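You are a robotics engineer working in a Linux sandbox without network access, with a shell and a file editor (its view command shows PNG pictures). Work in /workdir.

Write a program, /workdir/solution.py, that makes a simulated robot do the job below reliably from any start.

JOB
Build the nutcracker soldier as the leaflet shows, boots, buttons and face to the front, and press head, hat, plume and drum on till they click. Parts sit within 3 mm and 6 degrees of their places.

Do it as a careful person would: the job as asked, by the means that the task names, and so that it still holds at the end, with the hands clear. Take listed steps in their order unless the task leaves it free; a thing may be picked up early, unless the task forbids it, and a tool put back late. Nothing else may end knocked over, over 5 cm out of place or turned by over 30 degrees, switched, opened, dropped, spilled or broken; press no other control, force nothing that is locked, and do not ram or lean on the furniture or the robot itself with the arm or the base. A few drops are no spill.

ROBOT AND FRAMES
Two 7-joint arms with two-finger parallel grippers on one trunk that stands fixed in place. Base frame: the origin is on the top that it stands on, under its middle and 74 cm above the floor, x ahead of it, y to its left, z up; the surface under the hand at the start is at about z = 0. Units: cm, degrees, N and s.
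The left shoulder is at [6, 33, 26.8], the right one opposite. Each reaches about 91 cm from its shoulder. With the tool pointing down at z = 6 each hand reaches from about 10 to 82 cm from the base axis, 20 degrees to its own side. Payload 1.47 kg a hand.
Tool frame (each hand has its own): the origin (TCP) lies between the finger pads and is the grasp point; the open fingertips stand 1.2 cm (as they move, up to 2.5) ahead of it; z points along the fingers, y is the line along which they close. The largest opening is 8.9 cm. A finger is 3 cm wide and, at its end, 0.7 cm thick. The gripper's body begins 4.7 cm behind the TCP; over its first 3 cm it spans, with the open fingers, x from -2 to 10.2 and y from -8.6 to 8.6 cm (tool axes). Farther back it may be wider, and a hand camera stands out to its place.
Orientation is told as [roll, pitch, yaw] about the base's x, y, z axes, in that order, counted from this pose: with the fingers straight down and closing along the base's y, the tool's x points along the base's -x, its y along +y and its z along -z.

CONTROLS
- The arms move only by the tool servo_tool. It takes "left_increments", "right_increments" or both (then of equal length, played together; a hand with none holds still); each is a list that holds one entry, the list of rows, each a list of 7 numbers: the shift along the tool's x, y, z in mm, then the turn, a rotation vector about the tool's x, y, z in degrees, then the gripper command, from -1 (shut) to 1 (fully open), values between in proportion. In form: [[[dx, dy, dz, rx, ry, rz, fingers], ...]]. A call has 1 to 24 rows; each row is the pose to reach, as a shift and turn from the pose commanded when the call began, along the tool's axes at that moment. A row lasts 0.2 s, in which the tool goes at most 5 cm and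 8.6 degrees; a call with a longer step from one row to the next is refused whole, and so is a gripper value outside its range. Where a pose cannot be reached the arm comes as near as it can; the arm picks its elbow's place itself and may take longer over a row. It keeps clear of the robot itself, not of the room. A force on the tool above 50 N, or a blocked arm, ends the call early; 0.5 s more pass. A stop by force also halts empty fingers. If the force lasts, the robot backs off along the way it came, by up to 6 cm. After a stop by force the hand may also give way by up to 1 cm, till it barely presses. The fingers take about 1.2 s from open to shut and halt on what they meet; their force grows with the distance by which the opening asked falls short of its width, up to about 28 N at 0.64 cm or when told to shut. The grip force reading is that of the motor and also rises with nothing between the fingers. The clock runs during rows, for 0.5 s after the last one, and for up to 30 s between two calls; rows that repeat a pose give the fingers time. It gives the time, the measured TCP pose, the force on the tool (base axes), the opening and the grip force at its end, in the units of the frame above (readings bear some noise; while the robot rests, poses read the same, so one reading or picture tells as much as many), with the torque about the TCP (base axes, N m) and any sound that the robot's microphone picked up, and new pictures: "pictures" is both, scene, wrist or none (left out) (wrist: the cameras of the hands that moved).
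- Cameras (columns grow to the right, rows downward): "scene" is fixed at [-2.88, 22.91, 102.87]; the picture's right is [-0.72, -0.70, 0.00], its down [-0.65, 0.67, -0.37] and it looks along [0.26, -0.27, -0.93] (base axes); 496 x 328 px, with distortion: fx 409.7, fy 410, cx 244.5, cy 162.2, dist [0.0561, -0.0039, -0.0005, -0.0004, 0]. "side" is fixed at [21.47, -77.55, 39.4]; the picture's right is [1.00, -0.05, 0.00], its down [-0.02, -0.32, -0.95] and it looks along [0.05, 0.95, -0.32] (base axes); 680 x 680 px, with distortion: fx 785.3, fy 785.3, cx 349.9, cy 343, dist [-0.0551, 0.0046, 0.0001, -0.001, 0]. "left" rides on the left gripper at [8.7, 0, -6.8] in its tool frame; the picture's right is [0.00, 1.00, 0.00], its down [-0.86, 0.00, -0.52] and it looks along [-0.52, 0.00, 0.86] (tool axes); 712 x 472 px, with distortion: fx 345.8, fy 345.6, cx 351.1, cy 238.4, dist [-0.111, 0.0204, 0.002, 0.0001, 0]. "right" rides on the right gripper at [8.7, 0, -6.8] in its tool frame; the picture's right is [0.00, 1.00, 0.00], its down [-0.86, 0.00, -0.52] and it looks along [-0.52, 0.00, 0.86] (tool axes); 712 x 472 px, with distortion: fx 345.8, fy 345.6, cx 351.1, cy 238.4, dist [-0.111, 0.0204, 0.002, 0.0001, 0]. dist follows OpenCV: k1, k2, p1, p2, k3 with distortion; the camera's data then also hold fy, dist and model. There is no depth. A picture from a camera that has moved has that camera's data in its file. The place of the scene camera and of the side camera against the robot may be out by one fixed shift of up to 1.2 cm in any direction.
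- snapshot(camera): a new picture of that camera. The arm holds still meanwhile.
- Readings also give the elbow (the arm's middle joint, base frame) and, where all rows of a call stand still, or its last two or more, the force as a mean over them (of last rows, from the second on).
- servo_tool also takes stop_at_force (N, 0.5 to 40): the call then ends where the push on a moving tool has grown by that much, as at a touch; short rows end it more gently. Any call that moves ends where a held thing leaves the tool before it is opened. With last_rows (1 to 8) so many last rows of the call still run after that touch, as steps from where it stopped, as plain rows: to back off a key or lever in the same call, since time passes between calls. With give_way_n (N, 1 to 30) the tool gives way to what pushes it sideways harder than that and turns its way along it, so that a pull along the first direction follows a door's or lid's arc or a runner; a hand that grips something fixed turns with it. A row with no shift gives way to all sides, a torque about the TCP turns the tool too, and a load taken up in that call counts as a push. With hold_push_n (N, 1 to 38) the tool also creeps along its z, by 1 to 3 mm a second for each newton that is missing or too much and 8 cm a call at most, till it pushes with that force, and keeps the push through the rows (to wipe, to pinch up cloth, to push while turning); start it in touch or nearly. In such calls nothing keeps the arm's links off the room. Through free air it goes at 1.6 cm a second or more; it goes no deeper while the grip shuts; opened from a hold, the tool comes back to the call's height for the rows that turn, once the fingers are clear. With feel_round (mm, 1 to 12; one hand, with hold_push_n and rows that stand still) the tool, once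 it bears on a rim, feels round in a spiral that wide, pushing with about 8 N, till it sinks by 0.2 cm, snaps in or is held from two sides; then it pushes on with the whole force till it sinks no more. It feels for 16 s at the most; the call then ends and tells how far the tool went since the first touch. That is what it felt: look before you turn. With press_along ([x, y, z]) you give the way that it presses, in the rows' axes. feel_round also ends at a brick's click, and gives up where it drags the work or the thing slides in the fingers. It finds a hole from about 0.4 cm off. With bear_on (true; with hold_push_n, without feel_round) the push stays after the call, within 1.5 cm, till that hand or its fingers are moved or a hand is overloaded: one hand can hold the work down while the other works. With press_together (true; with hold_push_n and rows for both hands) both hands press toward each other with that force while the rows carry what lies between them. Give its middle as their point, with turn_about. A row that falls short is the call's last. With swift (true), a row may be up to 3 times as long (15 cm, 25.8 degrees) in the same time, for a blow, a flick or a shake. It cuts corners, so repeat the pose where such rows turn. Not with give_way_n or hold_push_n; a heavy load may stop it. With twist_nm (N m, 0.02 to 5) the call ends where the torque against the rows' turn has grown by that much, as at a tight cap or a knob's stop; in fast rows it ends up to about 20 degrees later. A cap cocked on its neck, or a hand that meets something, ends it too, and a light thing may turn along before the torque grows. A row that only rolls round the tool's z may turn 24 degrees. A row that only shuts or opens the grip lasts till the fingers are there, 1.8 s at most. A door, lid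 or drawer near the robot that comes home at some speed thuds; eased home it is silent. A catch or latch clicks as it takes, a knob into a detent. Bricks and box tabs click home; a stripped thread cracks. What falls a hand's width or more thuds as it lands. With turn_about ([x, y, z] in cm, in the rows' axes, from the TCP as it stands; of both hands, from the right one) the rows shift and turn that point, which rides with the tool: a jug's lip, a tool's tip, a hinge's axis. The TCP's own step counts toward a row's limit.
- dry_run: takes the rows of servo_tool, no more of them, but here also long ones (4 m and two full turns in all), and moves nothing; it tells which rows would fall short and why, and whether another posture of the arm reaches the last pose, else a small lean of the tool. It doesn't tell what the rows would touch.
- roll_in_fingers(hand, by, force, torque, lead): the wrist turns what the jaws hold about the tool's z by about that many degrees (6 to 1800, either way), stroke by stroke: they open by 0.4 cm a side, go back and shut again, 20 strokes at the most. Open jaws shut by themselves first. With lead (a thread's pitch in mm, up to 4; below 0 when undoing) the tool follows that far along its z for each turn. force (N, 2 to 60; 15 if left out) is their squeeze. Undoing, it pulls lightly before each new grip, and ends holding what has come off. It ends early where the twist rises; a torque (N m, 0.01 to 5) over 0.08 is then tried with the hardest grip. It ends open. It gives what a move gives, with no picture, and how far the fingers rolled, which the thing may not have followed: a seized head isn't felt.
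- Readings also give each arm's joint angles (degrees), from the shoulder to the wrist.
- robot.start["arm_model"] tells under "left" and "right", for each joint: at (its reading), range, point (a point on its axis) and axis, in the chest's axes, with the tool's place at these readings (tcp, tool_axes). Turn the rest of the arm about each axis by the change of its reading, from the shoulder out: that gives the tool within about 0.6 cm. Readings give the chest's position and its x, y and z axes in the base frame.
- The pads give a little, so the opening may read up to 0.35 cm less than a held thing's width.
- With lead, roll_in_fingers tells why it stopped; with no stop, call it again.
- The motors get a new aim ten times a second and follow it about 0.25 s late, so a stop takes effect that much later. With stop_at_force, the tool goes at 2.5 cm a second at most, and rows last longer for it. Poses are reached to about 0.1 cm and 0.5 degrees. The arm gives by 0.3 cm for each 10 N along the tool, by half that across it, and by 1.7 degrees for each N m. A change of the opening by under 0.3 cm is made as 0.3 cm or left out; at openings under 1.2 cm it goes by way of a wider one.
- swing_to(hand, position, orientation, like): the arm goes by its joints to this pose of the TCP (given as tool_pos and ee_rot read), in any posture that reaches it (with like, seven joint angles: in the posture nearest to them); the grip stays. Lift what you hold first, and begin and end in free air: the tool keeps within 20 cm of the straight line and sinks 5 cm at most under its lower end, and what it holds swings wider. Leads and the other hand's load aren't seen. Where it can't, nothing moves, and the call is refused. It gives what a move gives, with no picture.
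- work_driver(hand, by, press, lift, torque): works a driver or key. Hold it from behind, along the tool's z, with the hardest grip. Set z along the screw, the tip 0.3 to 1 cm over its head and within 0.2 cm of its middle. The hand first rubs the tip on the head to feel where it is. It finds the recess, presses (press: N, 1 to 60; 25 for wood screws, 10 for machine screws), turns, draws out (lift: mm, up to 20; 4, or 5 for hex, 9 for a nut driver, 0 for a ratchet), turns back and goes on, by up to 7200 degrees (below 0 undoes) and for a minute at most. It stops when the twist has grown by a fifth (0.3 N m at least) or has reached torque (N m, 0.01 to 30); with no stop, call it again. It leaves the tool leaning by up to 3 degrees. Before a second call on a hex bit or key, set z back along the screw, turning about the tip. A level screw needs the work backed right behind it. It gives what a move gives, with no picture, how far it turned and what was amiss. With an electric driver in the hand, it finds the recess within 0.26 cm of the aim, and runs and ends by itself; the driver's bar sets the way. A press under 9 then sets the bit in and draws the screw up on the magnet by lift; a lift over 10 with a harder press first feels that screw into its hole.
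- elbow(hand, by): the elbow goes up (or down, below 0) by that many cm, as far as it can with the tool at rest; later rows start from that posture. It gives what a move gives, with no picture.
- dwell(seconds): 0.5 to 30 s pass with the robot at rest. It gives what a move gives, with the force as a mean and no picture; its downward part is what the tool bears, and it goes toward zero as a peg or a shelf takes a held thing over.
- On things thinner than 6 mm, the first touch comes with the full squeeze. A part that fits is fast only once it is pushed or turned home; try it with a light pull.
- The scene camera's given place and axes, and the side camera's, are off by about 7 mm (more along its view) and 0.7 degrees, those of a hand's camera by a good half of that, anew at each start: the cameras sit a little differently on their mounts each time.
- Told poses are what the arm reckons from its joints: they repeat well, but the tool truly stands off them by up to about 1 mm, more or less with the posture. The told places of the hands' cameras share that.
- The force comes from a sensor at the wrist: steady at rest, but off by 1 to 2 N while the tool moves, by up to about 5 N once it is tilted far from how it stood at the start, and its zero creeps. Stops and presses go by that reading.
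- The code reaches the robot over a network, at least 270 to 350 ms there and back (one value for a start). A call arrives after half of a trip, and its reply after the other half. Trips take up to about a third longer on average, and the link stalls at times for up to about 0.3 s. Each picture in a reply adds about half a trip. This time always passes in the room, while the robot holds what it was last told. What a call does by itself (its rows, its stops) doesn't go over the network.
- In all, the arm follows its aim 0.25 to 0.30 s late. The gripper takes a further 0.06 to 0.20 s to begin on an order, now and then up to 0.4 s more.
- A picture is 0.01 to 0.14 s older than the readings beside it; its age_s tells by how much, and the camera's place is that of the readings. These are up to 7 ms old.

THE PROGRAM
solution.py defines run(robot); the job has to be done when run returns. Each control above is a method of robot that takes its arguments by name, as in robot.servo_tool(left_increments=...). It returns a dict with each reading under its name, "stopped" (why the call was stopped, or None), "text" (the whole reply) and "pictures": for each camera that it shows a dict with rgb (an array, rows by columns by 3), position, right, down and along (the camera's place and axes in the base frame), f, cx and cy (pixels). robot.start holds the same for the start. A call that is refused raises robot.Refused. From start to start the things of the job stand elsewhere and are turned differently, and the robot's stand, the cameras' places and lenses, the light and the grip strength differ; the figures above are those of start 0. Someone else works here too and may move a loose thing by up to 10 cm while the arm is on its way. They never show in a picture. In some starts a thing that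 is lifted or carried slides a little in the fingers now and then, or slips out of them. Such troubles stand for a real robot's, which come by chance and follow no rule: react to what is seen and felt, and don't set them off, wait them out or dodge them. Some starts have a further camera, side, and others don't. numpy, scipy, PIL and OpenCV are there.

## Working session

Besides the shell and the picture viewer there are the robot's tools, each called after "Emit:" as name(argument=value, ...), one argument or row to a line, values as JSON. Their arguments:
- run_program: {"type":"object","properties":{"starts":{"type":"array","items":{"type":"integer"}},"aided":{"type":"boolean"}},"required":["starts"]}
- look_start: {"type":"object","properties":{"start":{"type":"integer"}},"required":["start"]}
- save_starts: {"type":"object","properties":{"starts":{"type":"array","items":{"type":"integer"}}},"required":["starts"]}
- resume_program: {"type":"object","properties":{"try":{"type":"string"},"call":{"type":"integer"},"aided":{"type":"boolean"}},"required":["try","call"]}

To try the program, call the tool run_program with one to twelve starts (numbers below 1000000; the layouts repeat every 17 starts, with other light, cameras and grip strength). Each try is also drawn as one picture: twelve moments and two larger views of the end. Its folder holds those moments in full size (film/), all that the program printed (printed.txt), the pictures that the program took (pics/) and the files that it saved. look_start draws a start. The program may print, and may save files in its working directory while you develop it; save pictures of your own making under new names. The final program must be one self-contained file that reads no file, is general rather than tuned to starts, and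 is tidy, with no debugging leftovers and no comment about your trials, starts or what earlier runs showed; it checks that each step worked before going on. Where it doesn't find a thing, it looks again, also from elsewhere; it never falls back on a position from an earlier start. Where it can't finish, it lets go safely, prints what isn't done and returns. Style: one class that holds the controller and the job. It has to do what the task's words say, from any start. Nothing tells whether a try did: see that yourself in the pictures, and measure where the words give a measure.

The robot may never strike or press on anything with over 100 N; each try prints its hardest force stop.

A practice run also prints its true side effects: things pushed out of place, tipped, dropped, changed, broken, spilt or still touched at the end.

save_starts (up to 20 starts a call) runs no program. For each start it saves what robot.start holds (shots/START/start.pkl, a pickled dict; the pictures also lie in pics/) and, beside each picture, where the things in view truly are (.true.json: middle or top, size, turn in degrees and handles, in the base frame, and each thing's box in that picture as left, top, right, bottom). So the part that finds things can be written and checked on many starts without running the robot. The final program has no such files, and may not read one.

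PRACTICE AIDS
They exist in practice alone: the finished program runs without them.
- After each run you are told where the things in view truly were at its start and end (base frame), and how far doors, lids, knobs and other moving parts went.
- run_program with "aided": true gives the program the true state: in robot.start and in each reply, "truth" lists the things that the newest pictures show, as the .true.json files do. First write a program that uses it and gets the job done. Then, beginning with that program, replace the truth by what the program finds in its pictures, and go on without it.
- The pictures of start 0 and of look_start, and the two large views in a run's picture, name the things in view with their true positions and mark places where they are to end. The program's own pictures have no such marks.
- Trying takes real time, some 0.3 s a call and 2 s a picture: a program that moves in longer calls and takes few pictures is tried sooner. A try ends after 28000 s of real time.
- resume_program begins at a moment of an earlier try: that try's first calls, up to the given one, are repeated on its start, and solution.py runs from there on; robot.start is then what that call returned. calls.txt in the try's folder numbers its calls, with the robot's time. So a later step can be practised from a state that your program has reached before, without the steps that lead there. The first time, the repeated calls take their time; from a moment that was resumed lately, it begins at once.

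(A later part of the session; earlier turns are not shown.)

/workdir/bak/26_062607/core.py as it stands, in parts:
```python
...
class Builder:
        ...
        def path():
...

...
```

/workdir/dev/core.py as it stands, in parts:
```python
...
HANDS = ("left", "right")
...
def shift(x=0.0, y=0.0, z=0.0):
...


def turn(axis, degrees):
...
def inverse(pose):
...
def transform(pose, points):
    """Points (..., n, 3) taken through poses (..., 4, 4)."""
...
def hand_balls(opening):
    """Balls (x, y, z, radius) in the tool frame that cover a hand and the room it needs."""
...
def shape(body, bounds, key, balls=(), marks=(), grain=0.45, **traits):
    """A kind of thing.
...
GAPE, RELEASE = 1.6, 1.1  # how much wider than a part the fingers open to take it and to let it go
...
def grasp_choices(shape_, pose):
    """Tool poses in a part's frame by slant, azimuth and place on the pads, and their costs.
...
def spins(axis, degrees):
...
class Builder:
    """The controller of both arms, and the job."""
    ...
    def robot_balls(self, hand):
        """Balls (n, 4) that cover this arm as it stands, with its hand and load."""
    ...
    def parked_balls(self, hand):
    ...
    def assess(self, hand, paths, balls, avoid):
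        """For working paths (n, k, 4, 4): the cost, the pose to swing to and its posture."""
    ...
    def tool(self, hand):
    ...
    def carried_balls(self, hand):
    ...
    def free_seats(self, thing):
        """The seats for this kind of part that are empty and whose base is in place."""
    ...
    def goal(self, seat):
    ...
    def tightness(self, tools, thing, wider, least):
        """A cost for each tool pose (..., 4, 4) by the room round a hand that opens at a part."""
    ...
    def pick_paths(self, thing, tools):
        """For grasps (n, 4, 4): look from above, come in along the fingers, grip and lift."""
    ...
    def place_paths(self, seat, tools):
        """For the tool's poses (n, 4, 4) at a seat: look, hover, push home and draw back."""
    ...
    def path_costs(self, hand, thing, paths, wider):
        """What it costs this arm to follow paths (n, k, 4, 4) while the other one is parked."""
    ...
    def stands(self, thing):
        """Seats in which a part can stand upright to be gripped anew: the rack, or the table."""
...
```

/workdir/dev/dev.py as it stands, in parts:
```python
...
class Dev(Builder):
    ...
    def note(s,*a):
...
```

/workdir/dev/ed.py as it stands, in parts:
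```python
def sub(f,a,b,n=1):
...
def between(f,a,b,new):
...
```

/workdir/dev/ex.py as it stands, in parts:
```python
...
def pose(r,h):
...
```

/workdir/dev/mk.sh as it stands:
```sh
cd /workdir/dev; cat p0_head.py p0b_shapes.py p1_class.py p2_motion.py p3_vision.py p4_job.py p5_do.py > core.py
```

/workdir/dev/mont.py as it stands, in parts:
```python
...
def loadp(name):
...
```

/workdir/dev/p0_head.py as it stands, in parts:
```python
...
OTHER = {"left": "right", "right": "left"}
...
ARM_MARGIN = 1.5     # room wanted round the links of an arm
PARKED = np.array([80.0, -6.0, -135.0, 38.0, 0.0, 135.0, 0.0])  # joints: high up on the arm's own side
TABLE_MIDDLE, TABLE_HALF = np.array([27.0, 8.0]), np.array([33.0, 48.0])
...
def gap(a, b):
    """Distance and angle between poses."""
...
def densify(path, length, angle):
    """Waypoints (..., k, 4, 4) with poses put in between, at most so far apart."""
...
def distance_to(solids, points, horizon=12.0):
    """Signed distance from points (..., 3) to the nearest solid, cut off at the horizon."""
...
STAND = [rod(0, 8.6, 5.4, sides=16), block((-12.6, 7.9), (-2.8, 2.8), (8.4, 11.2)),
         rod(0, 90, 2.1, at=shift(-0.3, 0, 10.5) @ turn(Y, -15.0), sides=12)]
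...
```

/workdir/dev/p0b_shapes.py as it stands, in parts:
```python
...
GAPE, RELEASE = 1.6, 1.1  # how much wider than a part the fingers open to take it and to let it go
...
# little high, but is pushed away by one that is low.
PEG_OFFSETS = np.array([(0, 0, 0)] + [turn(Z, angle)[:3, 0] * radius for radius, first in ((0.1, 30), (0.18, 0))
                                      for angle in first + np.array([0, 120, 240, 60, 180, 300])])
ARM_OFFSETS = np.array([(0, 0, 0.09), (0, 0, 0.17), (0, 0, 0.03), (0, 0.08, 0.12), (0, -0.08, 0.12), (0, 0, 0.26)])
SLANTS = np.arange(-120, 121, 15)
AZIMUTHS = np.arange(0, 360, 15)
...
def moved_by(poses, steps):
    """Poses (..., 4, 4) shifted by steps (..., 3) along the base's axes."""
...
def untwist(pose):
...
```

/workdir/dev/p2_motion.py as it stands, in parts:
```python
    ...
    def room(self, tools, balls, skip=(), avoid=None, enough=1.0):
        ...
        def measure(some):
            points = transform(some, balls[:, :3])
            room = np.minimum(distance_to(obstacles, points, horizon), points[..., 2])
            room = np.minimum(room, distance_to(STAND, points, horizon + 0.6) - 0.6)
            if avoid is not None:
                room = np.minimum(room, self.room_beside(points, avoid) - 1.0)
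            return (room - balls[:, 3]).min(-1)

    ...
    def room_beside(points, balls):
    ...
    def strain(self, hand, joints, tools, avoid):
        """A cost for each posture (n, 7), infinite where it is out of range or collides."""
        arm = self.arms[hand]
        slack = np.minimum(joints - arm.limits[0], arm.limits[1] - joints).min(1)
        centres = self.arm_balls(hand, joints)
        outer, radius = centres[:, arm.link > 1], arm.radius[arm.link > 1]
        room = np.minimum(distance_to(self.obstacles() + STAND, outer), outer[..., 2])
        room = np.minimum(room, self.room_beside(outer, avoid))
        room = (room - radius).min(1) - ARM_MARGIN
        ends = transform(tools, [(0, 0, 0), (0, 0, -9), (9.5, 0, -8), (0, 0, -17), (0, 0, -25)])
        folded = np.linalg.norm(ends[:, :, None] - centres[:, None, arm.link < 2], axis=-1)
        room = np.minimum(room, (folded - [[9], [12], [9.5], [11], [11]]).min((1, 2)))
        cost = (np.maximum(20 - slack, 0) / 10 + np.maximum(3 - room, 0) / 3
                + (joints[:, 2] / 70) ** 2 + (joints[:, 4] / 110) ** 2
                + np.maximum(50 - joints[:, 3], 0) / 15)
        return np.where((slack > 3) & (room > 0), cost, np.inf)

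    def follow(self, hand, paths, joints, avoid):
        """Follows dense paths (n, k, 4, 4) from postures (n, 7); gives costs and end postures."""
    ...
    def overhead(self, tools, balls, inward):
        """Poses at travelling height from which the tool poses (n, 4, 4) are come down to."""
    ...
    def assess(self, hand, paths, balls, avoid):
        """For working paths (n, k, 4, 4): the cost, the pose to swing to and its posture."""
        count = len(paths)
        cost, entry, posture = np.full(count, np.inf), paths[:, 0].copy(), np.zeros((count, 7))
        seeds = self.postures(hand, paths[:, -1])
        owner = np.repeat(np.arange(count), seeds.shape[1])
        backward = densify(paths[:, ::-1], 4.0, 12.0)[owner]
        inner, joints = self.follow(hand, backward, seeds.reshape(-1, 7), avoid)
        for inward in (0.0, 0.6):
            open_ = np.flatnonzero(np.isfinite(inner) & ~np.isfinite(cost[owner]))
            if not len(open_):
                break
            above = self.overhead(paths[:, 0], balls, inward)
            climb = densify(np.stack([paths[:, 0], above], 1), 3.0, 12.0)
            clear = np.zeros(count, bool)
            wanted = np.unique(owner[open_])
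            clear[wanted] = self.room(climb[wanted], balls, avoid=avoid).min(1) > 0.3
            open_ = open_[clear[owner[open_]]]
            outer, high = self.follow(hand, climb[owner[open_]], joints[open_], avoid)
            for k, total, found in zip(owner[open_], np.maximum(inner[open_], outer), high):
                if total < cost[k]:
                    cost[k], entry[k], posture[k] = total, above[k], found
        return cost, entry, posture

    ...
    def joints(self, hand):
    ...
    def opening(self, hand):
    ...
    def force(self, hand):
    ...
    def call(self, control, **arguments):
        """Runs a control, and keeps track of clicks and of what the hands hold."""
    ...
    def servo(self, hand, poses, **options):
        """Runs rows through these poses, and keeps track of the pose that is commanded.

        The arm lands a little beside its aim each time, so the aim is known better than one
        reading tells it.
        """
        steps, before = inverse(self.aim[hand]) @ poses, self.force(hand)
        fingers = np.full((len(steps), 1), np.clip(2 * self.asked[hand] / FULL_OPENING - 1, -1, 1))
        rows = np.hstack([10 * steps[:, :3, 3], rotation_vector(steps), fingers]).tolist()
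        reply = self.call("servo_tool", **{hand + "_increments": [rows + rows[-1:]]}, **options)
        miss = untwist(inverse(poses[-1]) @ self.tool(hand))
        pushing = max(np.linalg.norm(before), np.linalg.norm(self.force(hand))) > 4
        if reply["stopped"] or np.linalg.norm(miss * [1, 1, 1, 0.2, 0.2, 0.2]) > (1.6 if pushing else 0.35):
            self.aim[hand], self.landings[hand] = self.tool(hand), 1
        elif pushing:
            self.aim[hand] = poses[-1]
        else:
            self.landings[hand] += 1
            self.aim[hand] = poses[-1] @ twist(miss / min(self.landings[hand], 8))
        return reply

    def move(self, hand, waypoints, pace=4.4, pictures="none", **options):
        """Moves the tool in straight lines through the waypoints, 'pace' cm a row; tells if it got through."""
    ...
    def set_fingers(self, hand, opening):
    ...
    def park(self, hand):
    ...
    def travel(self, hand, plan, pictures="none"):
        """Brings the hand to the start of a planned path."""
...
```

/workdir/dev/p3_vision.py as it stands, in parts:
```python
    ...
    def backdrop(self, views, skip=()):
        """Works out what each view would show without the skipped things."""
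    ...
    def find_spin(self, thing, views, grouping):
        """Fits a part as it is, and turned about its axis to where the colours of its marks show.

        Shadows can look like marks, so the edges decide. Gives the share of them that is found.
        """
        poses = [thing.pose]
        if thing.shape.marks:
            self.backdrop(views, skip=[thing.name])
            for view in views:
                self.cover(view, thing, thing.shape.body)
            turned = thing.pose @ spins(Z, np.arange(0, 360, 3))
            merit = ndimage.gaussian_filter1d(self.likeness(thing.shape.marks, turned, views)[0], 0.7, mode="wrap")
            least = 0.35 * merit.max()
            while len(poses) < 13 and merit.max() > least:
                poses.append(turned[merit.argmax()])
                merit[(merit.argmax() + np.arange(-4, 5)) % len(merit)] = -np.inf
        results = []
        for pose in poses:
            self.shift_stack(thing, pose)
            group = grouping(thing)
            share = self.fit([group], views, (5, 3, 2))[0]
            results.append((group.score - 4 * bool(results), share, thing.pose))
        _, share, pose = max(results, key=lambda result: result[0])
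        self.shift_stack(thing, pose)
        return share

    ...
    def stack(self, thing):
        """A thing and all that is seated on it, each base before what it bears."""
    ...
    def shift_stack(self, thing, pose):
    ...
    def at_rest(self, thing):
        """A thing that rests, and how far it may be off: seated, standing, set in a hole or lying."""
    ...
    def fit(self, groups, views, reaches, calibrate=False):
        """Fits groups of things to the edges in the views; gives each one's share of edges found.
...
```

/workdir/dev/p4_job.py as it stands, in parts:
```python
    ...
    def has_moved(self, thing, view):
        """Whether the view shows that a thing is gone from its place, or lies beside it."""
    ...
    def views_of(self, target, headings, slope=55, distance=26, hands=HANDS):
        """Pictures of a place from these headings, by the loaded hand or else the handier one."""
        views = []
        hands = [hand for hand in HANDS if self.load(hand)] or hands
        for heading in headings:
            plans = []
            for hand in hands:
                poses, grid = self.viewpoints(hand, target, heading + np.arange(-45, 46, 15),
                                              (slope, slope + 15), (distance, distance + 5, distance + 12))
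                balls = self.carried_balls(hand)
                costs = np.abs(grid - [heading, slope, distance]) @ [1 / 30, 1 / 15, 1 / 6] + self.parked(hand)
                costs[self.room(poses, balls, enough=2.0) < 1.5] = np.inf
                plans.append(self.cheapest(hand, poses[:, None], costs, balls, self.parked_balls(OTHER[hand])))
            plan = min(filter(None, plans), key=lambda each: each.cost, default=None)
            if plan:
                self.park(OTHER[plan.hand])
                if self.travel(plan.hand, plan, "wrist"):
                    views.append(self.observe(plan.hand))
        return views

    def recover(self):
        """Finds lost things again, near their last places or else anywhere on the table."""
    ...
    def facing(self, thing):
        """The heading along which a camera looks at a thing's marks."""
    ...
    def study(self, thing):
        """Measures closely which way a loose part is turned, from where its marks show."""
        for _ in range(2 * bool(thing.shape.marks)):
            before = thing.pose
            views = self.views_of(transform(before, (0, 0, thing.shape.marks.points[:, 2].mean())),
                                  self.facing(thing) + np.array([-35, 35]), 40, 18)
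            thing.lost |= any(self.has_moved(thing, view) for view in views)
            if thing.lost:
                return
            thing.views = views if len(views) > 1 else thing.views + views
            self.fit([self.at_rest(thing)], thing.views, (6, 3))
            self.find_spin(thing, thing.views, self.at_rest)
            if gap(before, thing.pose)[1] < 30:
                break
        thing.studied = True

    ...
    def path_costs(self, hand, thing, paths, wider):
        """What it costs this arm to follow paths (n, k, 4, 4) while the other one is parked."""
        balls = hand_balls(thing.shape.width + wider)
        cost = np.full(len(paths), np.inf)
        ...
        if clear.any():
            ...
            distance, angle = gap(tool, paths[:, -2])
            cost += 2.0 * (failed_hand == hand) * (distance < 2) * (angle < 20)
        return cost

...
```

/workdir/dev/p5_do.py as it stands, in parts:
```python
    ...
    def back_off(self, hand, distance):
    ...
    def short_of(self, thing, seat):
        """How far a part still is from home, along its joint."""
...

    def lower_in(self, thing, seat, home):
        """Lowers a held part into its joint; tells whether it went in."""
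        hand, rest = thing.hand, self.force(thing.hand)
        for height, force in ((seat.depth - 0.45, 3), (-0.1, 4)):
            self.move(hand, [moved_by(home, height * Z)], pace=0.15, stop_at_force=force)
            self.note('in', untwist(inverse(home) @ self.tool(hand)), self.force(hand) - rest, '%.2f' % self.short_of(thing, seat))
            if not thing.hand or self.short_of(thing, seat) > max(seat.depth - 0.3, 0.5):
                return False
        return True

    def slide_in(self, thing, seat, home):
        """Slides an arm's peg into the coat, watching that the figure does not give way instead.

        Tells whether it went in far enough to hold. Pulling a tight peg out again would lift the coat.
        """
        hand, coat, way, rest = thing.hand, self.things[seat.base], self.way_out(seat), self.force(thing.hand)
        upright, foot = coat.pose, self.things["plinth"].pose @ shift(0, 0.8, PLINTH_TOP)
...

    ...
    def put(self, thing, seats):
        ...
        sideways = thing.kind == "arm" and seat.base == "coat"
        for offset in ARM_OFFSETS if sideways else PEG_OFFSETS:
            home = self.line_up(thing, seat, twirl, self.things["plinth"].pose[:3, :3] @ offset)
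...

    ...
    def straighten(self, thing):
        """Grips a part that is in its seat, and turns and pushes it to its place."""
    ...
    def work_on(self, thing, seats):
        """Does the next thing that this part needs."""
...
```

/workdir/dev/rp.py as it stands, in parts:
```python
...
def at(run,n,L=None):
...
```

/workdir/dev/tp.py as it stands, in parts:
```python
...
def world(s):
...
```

```bash
cd /workdir/dev && export OMP_NUM_THREADS=1 OPENBLAS_NUM_THREADS=1; cat > q12.py <<'E'
from rp import *
for run,n,name in (('014_start8',36,'one leg'),('014_start3',44,'other leg'),('014_start6',276,'head')):
    L=loadp(run); b,v,r=at(run,n,L); t=b.things[name]; hand=t.hand
    print(run,[ (x['n'],x['args'][0]) for _,x in L[1:] if n-3<=x['n']<=n+6], hand)
    if not hand: continue
    seats=b.stands(t) if run=='014_start8' else b.free_seats(t)
    for seat in seats:
        twirls=spins(Z,AZIMUTHS if seat.any_spin else [0]); tools=b.goal(seat)@twirls@inverse(t.grip); paths=b.place_paths(seat,tools)
        print(' tight',b.tightness(tools,t,RELEASE,0.0)); print(' plan',b.path_costs(hand,t,paths,RELEASE)); print(' real',b.assess(hand,paths,b.carried_balls(hand),b.robot_balls(OTHER[hand]))[0])
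        print(' noload',b.assess(hand,paths,hand_balls(t.shape.width),b.robot_balls(OTHER[hand]))[0])
E
python3 q12.py; cat tp.py; grep -vE "firm|line|STOP touch| in \[" ../runs/014_start6/notes.txt | cut -c1-220 | sed -n 8,70p
```

```text
014_start8 [(33, 'servo_tool'), (34, 'servo_tool'), (35, 'servo_tool'), (36, 'servo_tool'), (37, 'servo_tool'), (38, 'servo_tool'), (39, 'servo_tool'), (40, 'swing_to'), (41, 'servo_tool'), (42, 'servo_tool')] right
 tight [ 0. inf inf inf inf inf inf inf inf inf inf inf inf inf inf  0. inf inf inf inf inf inf  0.  0.]
 plan [ inf  inf  inf  inf  inf  inf  inf  inf  inf  inf  inf  inf  inf  inf  inf  inf  inf  inf  inf  inf  inf  inf 1.97  inf]
 real [ inf  inf  inf  inf  inf  inf  inf  inf  inf  inf  inf  inf  inf  inf  inf  inf  inf  inf  inf  inf  inf  inf 2.18  inf]
 noload [ inf  inf  inf  inf  inf  inf  inf  inf  inf  inf  inf  inf  inf  inf  inf  inf  inf  inf  inf  inf  inf  inf 2.18  inf]
 tight [ inf  inf  inf 0.    inf  inf  inf  inf  inf  inf  inf  inf  inf  inf  inf  inf  inf  inf  inf  inf  inf 0.   0.   0.34]
 plan [inf inf inf inf inf inf inf inf inf inf inf inf inf inf inf inf inf inf inf inf inf inf inf inf]
 real [ inf  inf  inf  inf  inf  inf 1.53  inf  inf  inf  inf  inf  inf  inf  inf  inf  inf  inf  inf  inf  inf  inf  inf  inf]
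 noload [ inf  inf  inf  inf  inf  inf 1.53  inf  inf  inf  inf  inf  inf  inf  inf  inf  inf  inf  inf  inf  inf  inf  inf  inf]
014_start3 [(41, 'servo_tool'), (42, 'servo_tool'), (43, 'servo_tool'), (44, 'servo_tool'), (45, 'servo_tool'), (46, 'servo_tool'), (48, 'servo_tool'), (50, 'servo_tool')] right
 tight [0.44]
 plan [inf]
 real [inf]
 noload [inf]
 tight [0.44]
 plan [1.98]
 real [1.98]
 noload [1.98]
014_start6 [(273, 'servo_tool'), (274, 'servo_tool'), (275, 'servo_tool'), (276, 'servo_tool'), (277, 'servo_tool'), (278, 'servo_tool'), (279, 'servo_tool'), (280, 'servo_tool'), (281, 'servo_tool'), (282, 'servo_tool')] left
 tight [0.06]
 plan [inf]
 real [inf]
 noload [inf]
from tv import *
from truth import truth
def world(s):
    b=Builder(Record(start=pickle.load(open(f'/workdir/shots/{s}/start.pkl','rb'))))
    try:
        for k,p in pickle.load(open(f'lay{s}.pkl','rb')).items(): b.things[k].pose=p
        b.things['glass'].pose=shift(3.3,99.1)@shift(*b.things['tin'].pose[:3,3])
    except FileNotFoundError: return None
    return b
def desc(b,t,p):
    if not p: return 'NONE'
    g=p.grasp; s=np.degrees(np.arctan2(g[2,0],-g[2,2])); az=np.degrees(np.arctan2(-g[0,1],g[1,1]))
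    return '%s s%d a%d c%.1f'%(p.hand[0],round(s),round(az),p.cost)
if __name__=='__main__':
  for s in sys.argv[1:]:
    b=world(s); out=[]; T0=time.time()
    for kind,seats in STEPS.items():
        seats=list(seats)
        while any(t.kind==kind and not t.seat for t in b.things.values()):
            t,mine=b.first_of([t for t in b.things.values() if t.kind==kind and not t.seat],seats)
            o=kind+('L' if t.pose[2,2]<.9 else '')
            for k in range(3):
                p=b.plan_step(t,mine); o+=' '+desc(b,t,p)
                if not p or any(p.seat is x for x in seats): break
                o+=' >%s'%(p.seat.base or 'table'); t.pose=b.goal(p.seat)
            if kind in('leg','arm','head') or not p or p.cost>4: out.append(o)
            pass; seat=p.seat if p else seats[0]
            seats=[x for x in seats if x is not seat]; t.pose=b.goal(seat); t.seat=seat
    print(s,'%.0fs'%(time.time()-T0),'|'.join(out),flush=True)
84 293 one leg audit one leg 0.95 [ 0.    0.02 -0.02] t 0.3 s -2.0 0.34
86 301 other leg plan right None 9.0 [ -0.     1.68   2.47  58.05  58.15 -75.65]
88 335 other leg inspect 0.01 0.0 []
92 344 other leg grip [ 0.02  0.04 -0.07 -0.2  -0.01 -0.88]
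99 362 other leg recover ['other leg']
106 387 other leg still lost []
111 403 other leg plan right rack 7.4 [ -0.02   1.7    4.63  91.29 -90.33  52.71]
116 420 other leg inspect 0.01 0.6 []
120 429 other leg grip [-0.    0.03  0.01 -0.03 -0.15  1.41]
122 432 other leg REFUSED swing_to it found no way there; nothing moved {'position': array([16.7, 27.6, 34.6]), 'orientation': array([  0.3,  60. , -92.9]), 'like': array([  81.8,    7. ,  -16. ,  107.3, -109.7,  -20.1, 
124 437 other leg REFUSED swing_to it found no way there; nothing moved {'position': array([16.7, 27.6, 34.6]), 'orientation': array([  0.3,  60. , -92.9]), 'like': array([  81.8,    7. ,  -16. ,  107.3, -109.7,  -20.1, 
126 440 other leg REFUSED swing_to it found no way there; nothing moved {'position': array([16.7, 27.6, 34.6]), 'orientation': array([  0.3,  60. , -92.9]), 'like': array([  81.8,    7. ,  -16. ,  107.3, -109.7,  -20.1, 
133 457 other leg recover ['other leg']
142 482 other leg still lost []
147 496 other leg plan right plinth 1.3 [  0.27   0.     8.1    0.   150.     0.  ]
152 511 other leg inspect 0.01 0.2 []
154 516 other leg take failed 3.63
155 518 other leg recover ['other leg']
164 542 other leg still lost []
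169 557 other leg plan right plinth 1.4 [  0.55  -0.15   7.33  21.55 163.69  -2.84]
174 571 other leg inspect 0.01 0.1 []
178 580 other leg grip [-0.    0.02  0.01 -0.    0.02  0.42]
180 582 other leg REFUSED swing_to it found no way there; nothing moved {'position': array([20.2,  8.9, 85.7]), 'orientation': array([ -30.7,   61.9, -142. ]), 'like': array([69.2,  1.6,  1.7, 32. ,  0.9, 80.2, 14.6])}
182 583 other leg REFUSED swing_to it found no way there; nothing moved {'position': array([20.2,  8.9, 85.7]), 'orientation': array([ -30.7,   61.9, -142. ]), 'like': array([69.2,  1.6,  1.7, 32. ,  0.9, 80.2, 14.6])}
184 584 other leg REFUSED swing_to it found no way there; nothing moved {'position': array([20.2,  8.9, 85.7]), 'orientation': array([ -30.7,   61.9, -142. ]), 'like': array([69.2,  1.6,  1.7, 32. ,  0.9, 80.2, 14.6])}
185 586 other leg put failed
188 588 other leg REFUSED swing_to it found no way there; nothing moved {'position': array([12.1,  3.1, 90.1]), 'orientation': array([ 50.7,  69.8, -52.3]), 'like': array([ 77.1, -17.7,   4.5,  55.4,  -6.2,  65.2, -10.6]
190 590 other leg REFUSED swing_to it found no way there; nothing moved {'position': array([12.1,  3.1, 90.1]), 'orientation': array([ 50.7,  69.8, -52.3]), 'like': array([ 77.1, -17.7,   4.5,  55.4,  -6.2,  65.2, -10.6]
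192 591 other leg REFUSED swing_to it found no way there; nothing moved {'position': array([12.1,  3.1, 90.1]), 'orientation': array([ 50.7,  69.8, -52.3]), 'like': array([ 77.1, -17.7,   4.5,  55.4,  -6.2,  65.2, -10.6]
194 596 other leg audit one leg 0.80 [-0.02 -0.01 -0.02] t 0.4 s 1.1 0.20
198 609 other leg hidden 0.60
206 633 other leg audit other leg 0.94 [-0.    0.01  0.01] t 0.1 s 1.2 0.21
208 642 coat plan left plinth 1.7 [ -0.62  -0.36   4.78 -42.81 159.78   5.64]
213 657 coat inspect 0.01 0.0 []
217 666 coat grip [-0.05 -0.02  0.07 -0.17 -0.09  0.17]
226 692 coat audit coat 0.98 [ 0.01  0.01 -0.01] t 0.2 s -0.1 0.04
228 705 one arm plan left coat 1.9 [  0.87   0.     6.23   0.   165.     0.  ]
230 711 one arm inspect 0.02 0.2 []
234 719 one arm grip [-0.06  0.01  0.07  0.03 -0.05  0.06]
237 729 one arm base [0.94 0.86]
238 732 one arm hidden 0.39
238 732 one arm base [0.8  0.87]
239 735 one arm slide 1.2 1.24 [-0.01  0.03  0.02  0.14  0.17  0.01] [ 0.2 -0.1 -0.1]
240 737 one arm slide 0.8 0.76 [-0.01 -0.01  0.02  0.1   0.14 -0.01] [0. 0. 0.]
241 739 one arm slide 0.35 0.31 [-0.02 -0.01  0.04  0.03  0.22 -0.05] [-0.1  0.2 -0.3]
242 741 one arm slide -0.1 -0.06 [-0.04  0.03  0.02  0.03  0.11 -0.01] [ 0.2 -0.1 -0.1]
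246 753 one arm audit coat 0.96 [-0.    0.01  0.  ] t 0.1 s -0.1 0.04
246 753 one arm audit one arm 0.94 [-0.02 -0.01  0.  ] t 0.2 s 0.0 0.07
249 765 other arm plan left coat 1.3 [  0.87   0.     6.23   0.   165.     0.  ]
251 770 other arm inspect 0.01 0.2 []
255 778 other arm grip [-0.07  0.02  0.05  0.02 -0.15  0.2 ]
257 786 other arm base [0.96 1.  ]
258 790 other arm hidden 0.41
258 790 other arm base [0.83 0.88]
259 792 other arm slide 1.2 1.29 [ 0.    0.    0.03  0.14  0.65 -0.01] [ 0.  -0.4 -0.2]
260 795 other arm slide 0.8 0.87 [ 0.02  0.05  0.03  0.13  0.23 -0.  ] [-0.2 -0.3 -0.2]
261 797 other arm slide 0.35 0.43 [ 0.03  0.    0.02  0.42  0.38 -0.  ] [-0.1 -0.2 -0.1]
262 799 other arm slide -0.1 -0.04 [ 0.01  0.04  0.01  0.24  0.21 -0.  ] [-0.2 -0.4  0. ]
266 812 other arm audit coat 0.96 [ 0.01  0.01 -0.  ] t 0.1 s -0.3 0.06
266 812 other arm audit other arm 0.95 [ 0.   -0.01 -0.02] t 0.1 s 0.0 0.08
268 819 head plan left None 12.0 [   0.95    1.97    3.37   65.93 -105.21   38.07]
272 831 head inspect 0.06 0.2 []
276 840 head grip [-0.01  0.03  0.06  0.23 -0.01 -0.  ]
```

```bash
cd /workdir/dev && export OMP_NUM_THREADS=1 OPENBLAS_NUM_THREADS=1; cat > q13.py <<'E'
from rp import *
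for run in sorted(glob.glob('/workdir/runs/%s*'%sys.argv[1])):
    run=os.path.basename(run); L=loadp(run); o=[]; last=None; held=False
    for t,r in L[1:]:
        if t not in('staff','drum','next'): continue
        h=r['belief']['staff'][1]
        if h: held=True; b=Builder.__new__(Builder); b.state=r; g=inverse(r['belief']['staff'][0])@b.tool(h) if 'left_tool_pos' in r else g
        T={q['name']:q for q in r.get('truth') or []}
        if held and r.get('pictures') and 'gilt staff' in T and 'nutcracker plinth' in T:
            P=T['nutcracker plinth']; F=shift(*P['centre'][:2])@turn(Z,P['yaw']); d=transform(inverse(F),T['gilt staff']['centre'])-[-5.6,-1.2,8.3]
            s='%s%s t%d'%('*' if h else '',np.round(d[:2],1),T['gilt staff']['tilt'])
            if np.abs(d[:2]).max()<.8 and (not h or d[2]<2): o.append('%d%s %s'%(r['n'],t[0],s))
    if held: print(run,'grip z %.1f slant %.0f'%(g[2,3],np.degrees(np.arctan2(g[2,0],-g[2,2]))),' | '.join(([x for x in o if '*' in x][-1:]+[x for x in o if '*' not in x])[:9]))
E
python3 q13.py 014
```

```text
014_start1 grip z 11.0 slant -30 404s *[-0.  -0.1] t0 | 409s [ 0.1 -0.1] t0 | 410s [ 0.1 -0.1] t0 | 412d [ 0.1 -0.1] t0 | 413d [ 0.1 -0.1] t0 | 416d [ 0.1 -0.1] t0 | 417d [ 0.1 -0.1] t0 | 418d [ 0.1 -0.1] t0 | 419d [ 0.1 -0.1] t0
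014_start14 grip z 6.8 slant -45 329s *[ 0. -0.] t0 | 334s [0.  0.3] t3 | 335s [0.  0.3] t3 | 339d [0.  0.3] t3 | 340d [0.  0.3] t3 | 343d [0.  0.3] t3 | 346d [0.  0.3] t3 | 347d [0.  0.3] t3 | 349d [0.  0.4] t3
014_start15 grip z 11.0 slant -30 204s *[0.1 0. ] t0 | 209s [-0.1 -0. ] t2 | 212s [-0.1 -0. ] t2 | 214d [-0.1 -0. ] t2 | 215d [-0.1 -0. ] t2 | 218d [-0.1 -0. ] t2 | 221d [-0.1 -0. ] t2 | 222d [-0.1 -0. ] t2 | 224d [-0.1 -0. ] t2
014_start16 grip z 11.1 slant -30 380s *[-0.1 -0. ] t1 | 385s [-0.1 -0. ] t0 | 386s [-0.1 -0. ] t0 | 391d [-0.1 -0. ] t0 | 392d [-0.1 -0. ] t0 | 395d [-0.1 -0. ] t0 | 398d [-0.1 -0. ] t0 | 399d [-0.1 -0. ] t0 | 401d [-0.1 -0. ] t0
014_start2 grip z 9.1 slant -30 250s *[-0.  0.] t0 | 255s [ 0.4 -0. ] t3 | 259s [ 0.4 -0. ] t3 | 261d [ 0.4 -0. ] t3 | 262d [ 0.4 -0. ] t3 | 265d [ 0.4 -0. ] t3 | 268d [ 0.4 -0. ] t3 | 269d [ 0.4 -0. ] t3 | 277d [ 0.4 -0. ] t3
014_start3 grip z 6.8 slant -45 460s *[-0.1  0. ] t1 | 465s [-0.1  0. ] t0 | 466s [-0.1  0. ] t0 | 470d [-0.1  0. ] t0 | 471d [-0.1  0. ] t0 | 474d [-0.1  0. ] t0 | 477d [-0.1  0. ] t0 | 478d [-0.1  0. ] t0 | 480d [-0.   0.1] t0
014_start4 grip z 11.1 slant -30 291s *[-0.1 -0.1] t0 | 296s [-0.  -0.2] t2 | 297s [-0.  -0.2] t2 | 299d [-0.  -0.2] t2 | 300d [-0.  -0.2] t2 | 303d [-0.  -0.2] t2 | 304d [-0.  -0.2] t2 | 305d [-0.  -0.2] t2 | 314d [-0.1 -0.2] t2
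014_start6 grip z 7.1 slant -30 387s *[-0.  0.] t0 | 392s [-0.3  0.2] t3 | 393s [-0.3  0.2] t3 | 395d [-0.3  0.2] t3 | 396d [-0.3  0.2] t3 | 399d [-0.3  0.2] t3 | 400d [-0.3  0.2] t3 | 401d [-0.3  0.2] t3 | 402d [-0.3  0.2] t3
014_start9 grip z 6.8 slant -45 304s *[ 0.1 -0. ] t1 | 309s [ 0.2 -0.3] t3 | 310s [ 0.2 -0.3] t3 | 312d [ 0.2 -0.3] t3 | 313d [ 0.2 -0.3] t3 | 316d [ 0.2 -0.3] t3 | 317d [ 0.2 -0.3] t3 | 318d [ 0.2 -0.3] t3 | 326d [ 0.2 -0.3] t3
```

```bash
cd /workdir/dev && python3 - <<'E'
from ed import *
# wiggle
between('p5_do.py','    def lower_in(','    def slide_in(','''    def lower_in(self, thing, seat, home):
        """Lowers a held part into its joint, and stirs it where it meets the rim; tells whether it went in."""
        hand, rim = thing.hand, max(seat.depth - 0.3, 0.5)
        self.move(hand, [moved_by(home, (seat.depth - 0.45) * Z)], pace=0.15, stop_at_force=3)
        self.note('in', untwist(inverse(home) @ self.tool(hand)), '%.2f' % self.short_of(thing, seat))
        if thing.hand and rim < self.short_of(thing, seat) < seat.depth + 0.2:
            self.servo(hand, moved_by([self.aim[hand]] * len(STIRRING), STIRRING), pictures="none",
                       hold_push_n=3, press_along=(-self.aim[hand][2, :3]).tolist())
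            self.note('stirred', '%.2f' % self.short_of(thing, seat))
        if not thing.hand or self.short_of(thing, seat) > rim:
            return False
        self.move(hand, [moved_by(home, -0.1 * Z)], pace=0.15, stop_at_force=4)
        self.note('home', '%.2f' % self.short_of(thing, seat))
        return bool(thing.hand)

''')
between('p0b_shapes.py','PEG_OFFSETS =','ARM_OFFSETS','''PEG_OFFSETS = np.array([(0, 0, 0)] * 2 + [0.22 * turn(Z, angle)[:3, 0] for angle in (0, 180, 90, 270)])
''')
sub('p0b_shapes.py','SLANTS =','''STIRRING = np.array([0.055 * min(3, row, 22 - row) * turn(Z, 35 * row)[:3, 0] for row in range(1, 23)])
SLANTS =''')
sub('p2_motion.py','''        if reply["stopped"] or np.linalg.norm(miss * [1, 1, 1, 0.2, 0.2, 0.2]) > (1.6 if pushing else 0.35):''','''        astray = np.linalg.norm(miss * [1, 1, 1, 0.2, 0.2, 0.2]) > (1.6 if pushing else 0.35)
        if reply["stopped"] or astray or "hold_push_n" in options:''')
# spin
sub('p3_vision.py','least = 0.35 * merit.max()','least = 0.35 * merit.max() + 0.65 * min(np.median(merit), 0)')
between('p4_job.py','        for _ in range(2 * bool(thing.shape.marks)):','        thing.studied = True','''        close = []
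        for _ in range(3 * bool(thing.shape.marks)):
            before = thing.pose
            views = self.views_of(transform(before, (0, 0, thing.shape.marks.points[:, 2].mean())),
                                  self.facing(thing) + np.array([-35, 35]), 40, 18)
            thing.lost |= any(self.has_moved(thing, view) for view in views)
            if thing.lost:
                return
            close += views
            thing.views = list(close) if len(close) > 1 else thing.views + views
            self.fit([self.at_rest(thing)], thing.views, (6, 3))
            self.find_spin(thing, thing.views, self.at_rest)
            if gap(before, thing.pose)[1] < 30:
                break
''')
# margins
sub('p0_head.py','PARKED =','''SELF_MARGIN = 2.4    # the robot keeps its hands about this far from its own parts
MARGINAL = 20.0      # the cost of a path that is only good enough when a plan has no other
PARKED =''')
sub('p2_motion.py','distance_to(STAND, points, horizon + 0.6) - 0.6)','distance_to(STAND, points, horizon + SELF_MARGIN) - SELF_MARGIN)')
sub('p2_motion.py','self.room_beside(points, avoid) - 1.0)','self.room_beside(points, avoid) - SELF_MARGIN)')
sub('p2_motion.py','return np.where((slack > 3) & (room > 0), cost, np.inf)','return np.where((slack > 1) & (room > -0.7), cost + MARGINAL * ((slack < 3) | (room < 0)), np.inf)')
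between('p2_motion.py','            open_ = np.flatnonzero(np.isfinite(inner)','                if total < cost[k]','''            open_ = np.flatnonzero(np.isfinite(inner) & (cost[owner] > MARGINAL))
            if not len(open_):
                break
            above = self.overhead(paths[:, 0], balls, inward)
            climb = densify(np.stack([paths[:, 0], above], 1), 3.0, 12.0)
            room, wanted = np.zeros(count), np.unique(owner[open_])
            room[wanted] = self.room(climb[wanted], balls, avoid=avoid).min(1)
            open_ = open_[room[owner[open_]] > -0.2]
            outer, high = self.follow(hand, climb[owner[open_]], joints[open_], avoid)
            outer += MARGINAL * (room[owner[open_]] < 0.3)
            for k, total, found in zip(owner[open_], np.maximum(inner[open_], outer), high):
''')
sub('p4_job.py','''            cost += 2.0 * (failed_hand == hand) * (distance < 2) * (angle < 20)
        return cost''','''            cost += 4.0 * (failed_hand == hand) * (distance < 2) * (angle < 20)
        return np.where(cost < MARGINAL, cost, np.inf)''')
sub('p4_job.py','''            if plan:
                self.park(OTHER[plan.hand])
                if self.travel(plan.hand, plan, "wrist"):''','''            if plan and plan.cost < MARGINAL:
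                self.park(OTHER[plan.hand])
                if self.travel(plan.hand, plan, "wrist"):''')
E
sh mk.sh; cat > e8.py <<'E'
from dev import *
import dev
class E(Dev):
    def tilt(s,hand):
        r=s.call('snapshot',camera='scene'); T={q['name']:q for q in r['truth']}; q=T.get('gilt staff'); P=s.things['plinth'].pose
        return q and '%s t%d'%(transform(inverse(P),q['centre'])-[-5.6,-1.2,8.3],q['tilt'])
    def let_go(s,thing,pose):
        hand,thing.hand=thing.hand,None; s.shift_stack(thing,pose); m=s.mode; a=s.tilt(hand); f=s.force(hand)
        if m=='lift': s.move(hand,[moved_by(s.aim[hand],0.2*Z)],pace=.1)
        if m=='slow':
            o=s.opening(hand); rows=[[0,0,0,0,0,0,2*x/8.9-1] for x in np.linspace(0.3,1.7,10)]; s.call('servo_tool',**{hand+'_increments':[rows]},pictures='none')
        s.set_fingers(hand,thing.shape.width+(2.5 if m=='wide' else RELEASE)); b=s.tilt(hand); s.back_off(hand,6.0); c=s.tilt(hand)
        s.note('TRIAL',m,f,a,'|',b,'|',c)
    def build(s):
        t=s.things['staff']; s.mode='plain'
        while not t.seat: s.work_on(t,s.free_seats(t)); s.recover()
        for k in range(16):
            s.mode=('plain','lift','slow','wide')[k%4]; s.straighten(t); s.recover()
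            v=s.views_of(transform(t.pose,(0,0,7)),np.degrees(np.arctan2(*s.things['plinth'].pose[1::-1,1]))+np.array([-25,25]),35,22); s.backdrop(v)
            s.fit([s.at_rest(s.things['plinth'])],v,(8,4,2)); s.fit([s.at_rest(t)],v,(12,8,4,2)); t.views=v; s.note('seen',transform(inverse(s.things['plinth'].pose)@t.pose,(0,0,7.8))-[-5.6,-1.2,8.3])
def run(robot): dev.run(robot,E)
E
sed -i 's/e7/e8/' ../solution.py; ls ../runs/014_start2/cp* | tr '\n' ' '; grep -m1 "staff" ../runs/014_start2/notes.txt
(export OMP_NUM_THREADS=1 OPENBLAS_NUM_THREADS=1; python3 tp.py 8 6 0 1 2 3 4 5 9 10 11 12 13 14 15 16 > o1 2>&1 &)
```

```text
../runs/014_start2/cp110.pkl ../runs/014_start2/cp131.pkl ../runs/014_start2/cp154.pkl ../runs/014_start2/cp178.pkl ../runs/014_start2/cp197.pkl ../runs/014_start2/cp217.pkl ../runs/014_start2/cp238.pkl ../runs/014_start2/cp259.pkl ../runs/014_start2/cp278.pkl ../runs/014_start2/cp280.pkl ../runs/014_start2/cp29.pkl ../runs/014_start2/cp55.pkl ../runs/014_start2/cp80.pkl ../runs/014_start2/cp88.pkl 238 747 staff plan left plinth 1.0 [  0.31   1.17   9.07 125.61  96.39 -33.66]
```

```bash
cd /workdir/dev && echo "014_start2 238" > resume.txt
```

```text
(no output)
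```

Emit:
resume_program(
  try="014_start2",
  call=238,
  aided=true,
)

```text
start 2: the program ran to its end; ended at 1858 s after 337 calls; force stops 1, the hardest at 50 N; side effects: none; picture: runs/017_start2/film.png
truly, at the start (base frame, cm): nutcracker plinth middle [29.4, 5.1, 1.6], turned -149.0 degrees; booted leg middle [26.0, 45.7, 1.1], turned -149.0 degrees; booted leg middle [41.8, 41.3, 4.8], turned 42.0 degrees; soldier coat middle [23.9, -10.2, 3.9], turned -62.0 degrees; soldier arm middle [31.9, 18.0, 3.7], turned 148.0 degrees; soldier arm middle [37.7, 17.7, 3.7], turned 126.0 degrees; gilt staff middle [36.4, 28.6, 8.3], turned -82.0 degrees; soldier head middle [19.0, -18.7, 1.9], turned 132.0 degrees; soldier hat middle [34.8, -7.4, 1.9], turned -107.0 degrees; hat plume middle [35.4, 34.4, 3.2], turned -82.0 degrees; toy drum middle [39.5, -19.7, 1.4], turned -129.0 degrees; art brush middle [39.0, 58.2, 12.6], turned -72.0 degrees; art brush middle [40.0, 58.8, 12.6], turned -40.0 degrees; nutcracker leaflet middle [59.4, -0.8, 13.3], turned -87.0 degrees; art brush middle [40.5, 60.5, 12.6], turned 8.0 degrees; drying rack middle [28.9, 30.5, 1.2], turned -82.0 degrees
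truly, at the end (base frame, cm): nutcracker plinth middle [29.5, 5.2, 1.6], turned -149.0 degrees; booted leg middle [30.7, 5.6, 5.3], turned -149.0 degrees; booted leg middle [28.5, 4.3, 5.3], turned -150.0 degrees; soldier coat middle [29.9, 4.5, 12.7], turned -149.0 degrees; soldier arm middle [27.6, 3.1, 11.6], turned -149.0 degrees; soldier arm middle [32.3, 5.9, 11.6], turned 31.0 degrees; gilt staff middle [33.6, 9.1, 8.2], turned -10.0 degrees; soldier head middle [29.8, 4.7, 17.8], turned -148.0 degrees; soldier hat middle [29.9, 4.5, 20.9], turned 177.0 degrees; hat plume middle [29.9, 4.5, 23.6], turned 75.0 degrees; toy drum middle [39.5, -19.7, 1.4], turned -129.0 degrees; drying rack middle [28.9, 30.5, 1.2], turned -82.0 degrees; nutcracker leaflet middle [59.4, -0.8, 13.3], turned -87.0 degrees
real 774 cpu 99 mem 216
```

```bash
cd /workdir/dev && grep -E "TRIAL|seen|stirred|failed" ../runs/017_start2/notes.txt | cut -c1-170; cat o1
```

```text
249 782 survey stirred -0.11
255 788 survey TRIAL plain [-0.4  0.2  0.5] [ 0.05 -0.05 -0.11] t1 | [ 0.15  0.12 -0.11] t3 | [ 0.15  0.12 -0.11] t3
262 813 survey seen [ 0.24  0.22 -0.11]
278 844 survey TRIAL lift [-1.2  0.4  0.2] [ 0.02  0.03 -0.01] t0 | [ 0.02  0.03 -0.11] t1 | [ 0.02  0.03 -0.11] t1
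283 859 survey seen [ 0.04  0.04 -0.09]
285 870 survey seen [ 0.05  0.06 -0.11]
300 906 survey TRIAL wide [-1.9  1.3  1.1] [-0.01  0.08 -0.11] t0 | [ 0.07  0.02 -0.11] t0 | [ 0.07  0.02 -0.11] t0
304 914 survey seen [ 0.01  0.02 -0.14]
311 935 survey seen [-0.    0.05 -0.15]
315 950 survey seen [ 0.04 -0.05 -0.1 ]
341 1041 survey seen [ 0.05 -0.01 -0.11]
367 1132 survey seen [ 0.05 -0.05 -0.1 ]
393 1222 survey seen [ 0.05 -0.03 -0.12]
419 1313 survey seen [ 0.06 -0.04 -0.12]
445 1404 survey seen [ 0.06 -0.02 -0.11]
471 1495 survey seen [ 0.06 -0.02 -0.12]
497 1586 survey seen [ 0.05 -0.01 -0.13]
523 1677 survey seen [ 0.05 -0.03 -0.11]
549 1768 survey seen [ 0.06 -0.04 -0.12]
575 1858 survey seen [ 0.06 -0.05 -0.11]
8 42s legL l s90 a-47 c9.8 >rack r s0 a135 c0.4|legL NONE|arm l s15 a0 c2.3|arm l s0 a0 c1.1|headL l s-60 a-145 c4.1
6 66s leg l s-45 a105 c2.0|legL NONE|arm l s-15 a0 c1.2|arm l s0 a15 c1.6|headL l s-90 a-130 c6.2 >table l s-45 a-145 c3.1
0 101s leg l s-15 a180 c0.4|legL r s-105 a-89 c10.4 >table r s60 a91 c6.8 >rack l s-30 a180 c1.1|arm r s-15 a180 c3.7|armL l s60 a-78 c15.7 >table r s-45 a102 c8.5 >rack r s0 a-15 c1.7|head l s0 a90 c0.5
1 63s leg r s0 a45 c0.4|legL l s-120 a-104 c10.4 >table l s75 a91 c7.0 >rack l s-15 a180 c1.1|arm l s-15 a0 c1.1|arm r s-15 a0 c1.7|headL r s-45 a-146 c3.4
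2 24s legL l s60 a92 c3.7|leg l s0 a0 c0.4|arm l s-15 a0 c1.2|arm l s0 a0 c1.0|headL l s75 a34 c3.0
3 28s leg l s-15 a90 c0.6|legL l s75 a76 c8.2 >rack l s-30 a0 c1.0|arm l s0 a0 c1.2|arm l s-15 a0 c1.4|headL r s-30 a-145 c3.1
4 28s legL r s-45 a-3 c2.9|leg l s0 a180 c0.4|arm r s-15 a30 c5.2 >rack r s0 a0 c1.0|arm r s0 a0 c1.7|head l s0 a60 c0.9
5 29s legL l s45 a105 c3.6|leg l s0 a-165 c0.6|arm r s0 a0 c1.0|arm l s-15 a-15 c4.7 >rack r s0 a15 c1.7|head l s0 a150 c0.5
9 29s leg l s0 a90 c0.4|legL l s-45 a-76 c9.1 >rack r s15 a0 c0.6|arm r s0 a0 c1.0|arm l s0 a15 c2.1|headL l s-75 a-145 c3.1
10 67s leg l s-15 a150 c1.2|legL l s75 a106 c11.1 >rack l s-30 a-30 c4.0|arm r s0 a0 c1.0|arm r s-15 a-150 c5.7 >rack r s0 a0 c3.2|headL l s90 a105 c10.1 >table r s-60 a-105 c5.5
11 72s legL l s75 a120 c10.0 >rack r s0 a0 c0.4|legL r s120 a13 c10.4 >table l s-45 a-167 c6.5 >rack r s0 a0 c0.4|arm r s-30 a-30 c5.0 >rack l s-15 a0 c1.7|arm l s0 a0 c2.9|headL l s-60 a-146 c3.2
12 26s legL l s60 a-99 c2.7|leg l s0 a180 c0.4|arm r s0 a0 c1.0|arm l s0 a0 c1.0|head l s0 a135 c0.5
13 27s legL l s-45 a-135 c3.1|leg l s-15 a180 c0.7|arm l s0 a0 c1.0|arm r s0 a0 c1.0|headL l s75 a35 c3.0
14 81s leg r s0 a15 c0.4|legL l s-105 a-92 c8.6 >table l s75 a88 c6.8 >rack l s-30 a0 c1.1|arm l s15 a0 c1.8|arm l s0 a0 c1.0|headL r s-30 a-145 c3.5
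15 29s legL l s-45 a-61 c6.3|leg l s0 a180 c0.4|arm l s0 a0 c1.3|arm l s0 a0 c1.0|headL l s-90 a-145 c3.7
16 30s legL l s60 a170 c3.2|legL l s90 a16 c7.4 >rack r s0 a0 c0.4|arm r s-15 a-15 c2.4|arm l s-15 a180 c3.9|head l s0 a90 c0.5
```

```bash
cd /workdir/dev && export OMP_NUM_THREADS=1 OPENBLAS_NUM_THREADS=1; awk '$1>=270 && $1<=345' ../runs/017_start2/notes.txt | cut -c1-200; cat > q14.py <<'E'
from tp import *
import core
for s in (8,6):
    b=world(s); t=min([b.things['one leg'],b.things['other leg']],key=lambda t:t.pose[0,3]); print(s,t.pose,transform(t.pose,[(0,0,0),(0,0,9.6)]))
    G,own=grasp_choices(t.shape,t.pose); ok=np.isfinite(own); G=G[ok]; own=own[ok]; T=t.pose@G
    for m in (0.6,1.2,1.8,2.4):
        core.SELF_MARGIN=m; ti=b.tightness(T,t,GAPE,0.12); k=np.flatnonzero(np.isfinite(ti)); k=k[np.random.default_rng(0).permutation(len(k))[:300]]; P=b.pick_paths(t,T[k])
        balls=hand_balls(t.shape.width+GAPE); clear=b.room(densify(P,3.5,15.),balls,skip=[t.name]).min(1)>.05
        print(m,np.isfinite(ti).sum(),clear.sum(),[np.isfinite(b.path_costs(h,t,P,GAPE)).sum() for h in HANDS],[np.isfinite(b.assess(h,P[clear][:,1:],balls,b.parked_balls(OTHER[h]))[0]).sum() for h in HANDS])
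E
python3 q14.py
```

```text
278 844 survey TRIAL lift [-1.2  0.4  0.2] [ 0.02  0.03 -0.01] t0 | [ 0.02  0.03 -0.11] t1 | [ 0.02  0.03 -0.11] t1
283 859 survey seen [ 0.04  0.04 -0.09]
285 870 survey seen [ 0.05  0.06 -0.11]
290 890 survey inspect 0.18 5.2 []
300 906 survey TRIAL wide [-1.9  1.3  1.1] [-0.01  0.08 -0.11] t0 | [ 0.07  0.02 -0.11] t0 | [ 0.07  0.02 -0.11] t0
304 914 survey seen [ 0.01  0.02 -0.14]
306 924 survey STOP stopped in row 16 (right hand): the force on the tool passed its limit
311 935 survey seen [-0.    0.05 -0.15]
315 950 survey seen [ 0.04 -0.05 -0.1 ]
320 966 survey inspect 0.00 0.0 ['staff']
320 966 survey recover ['staff']
338 1031 survey still lost ['staff']
341 1041 survey seen [ 0.05 -0.01 -0.11]
8 [[ 2.41890041e-01  7.15325409e-01 -6.55590396e-01  2.00760144e+01]
 [-2.17405055e-01 -6.18521328e-01 -7.55093642e-01  3.55535840e+01]
 [-9.45634311e-01  3.25178298e-01  5.90121057e-03  1.05639881e+00]
 [ 0.00000000e+00  0.00000000e+00  0.00000000e+00  1.00000000e+00]] [[20.07601439 35.55358403  1.05639881]
 [13.78234658 28.30468507  1.11305043]]
0.6 36 36 [np.int64(7), np.int64(4)] [np.int64(15), np.int64(4)]
1.2 11 11 [np.int64(5), np.int64(0)] [np.int64(5), np.int64(0)]
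1.8 4 4 [np.int64(2), np.int64(0)] [np.int64(2), np.int64(0)]Traceback (most recent call last):
  File "/workdir/dev/q14.py", line 8, in <module>
    balls=hand_balls(t.shape.width+GAPE); clear=b.room(densify(P,3.5,15.),balls,skip=[t.name]).min(1)>.05
                                                       ~~~~~~~^^^^^^^^^^^
  File "/workdir/dev/core.py", line 107, in densify
    count = int(np.ceil(max(np.linalg.norm(step[..., :3, 3], axis=-1).max() / length,
                            ~~~~~~~~~~~~~~~~~~~~~~~~~~~~~~~~~~~~~~~~~~~~~^^
    return umr_maximum(a, axis, None, out, keepdims, initial, where)
ValueError: zero-size array to reduction operation maximum which has no identity
```

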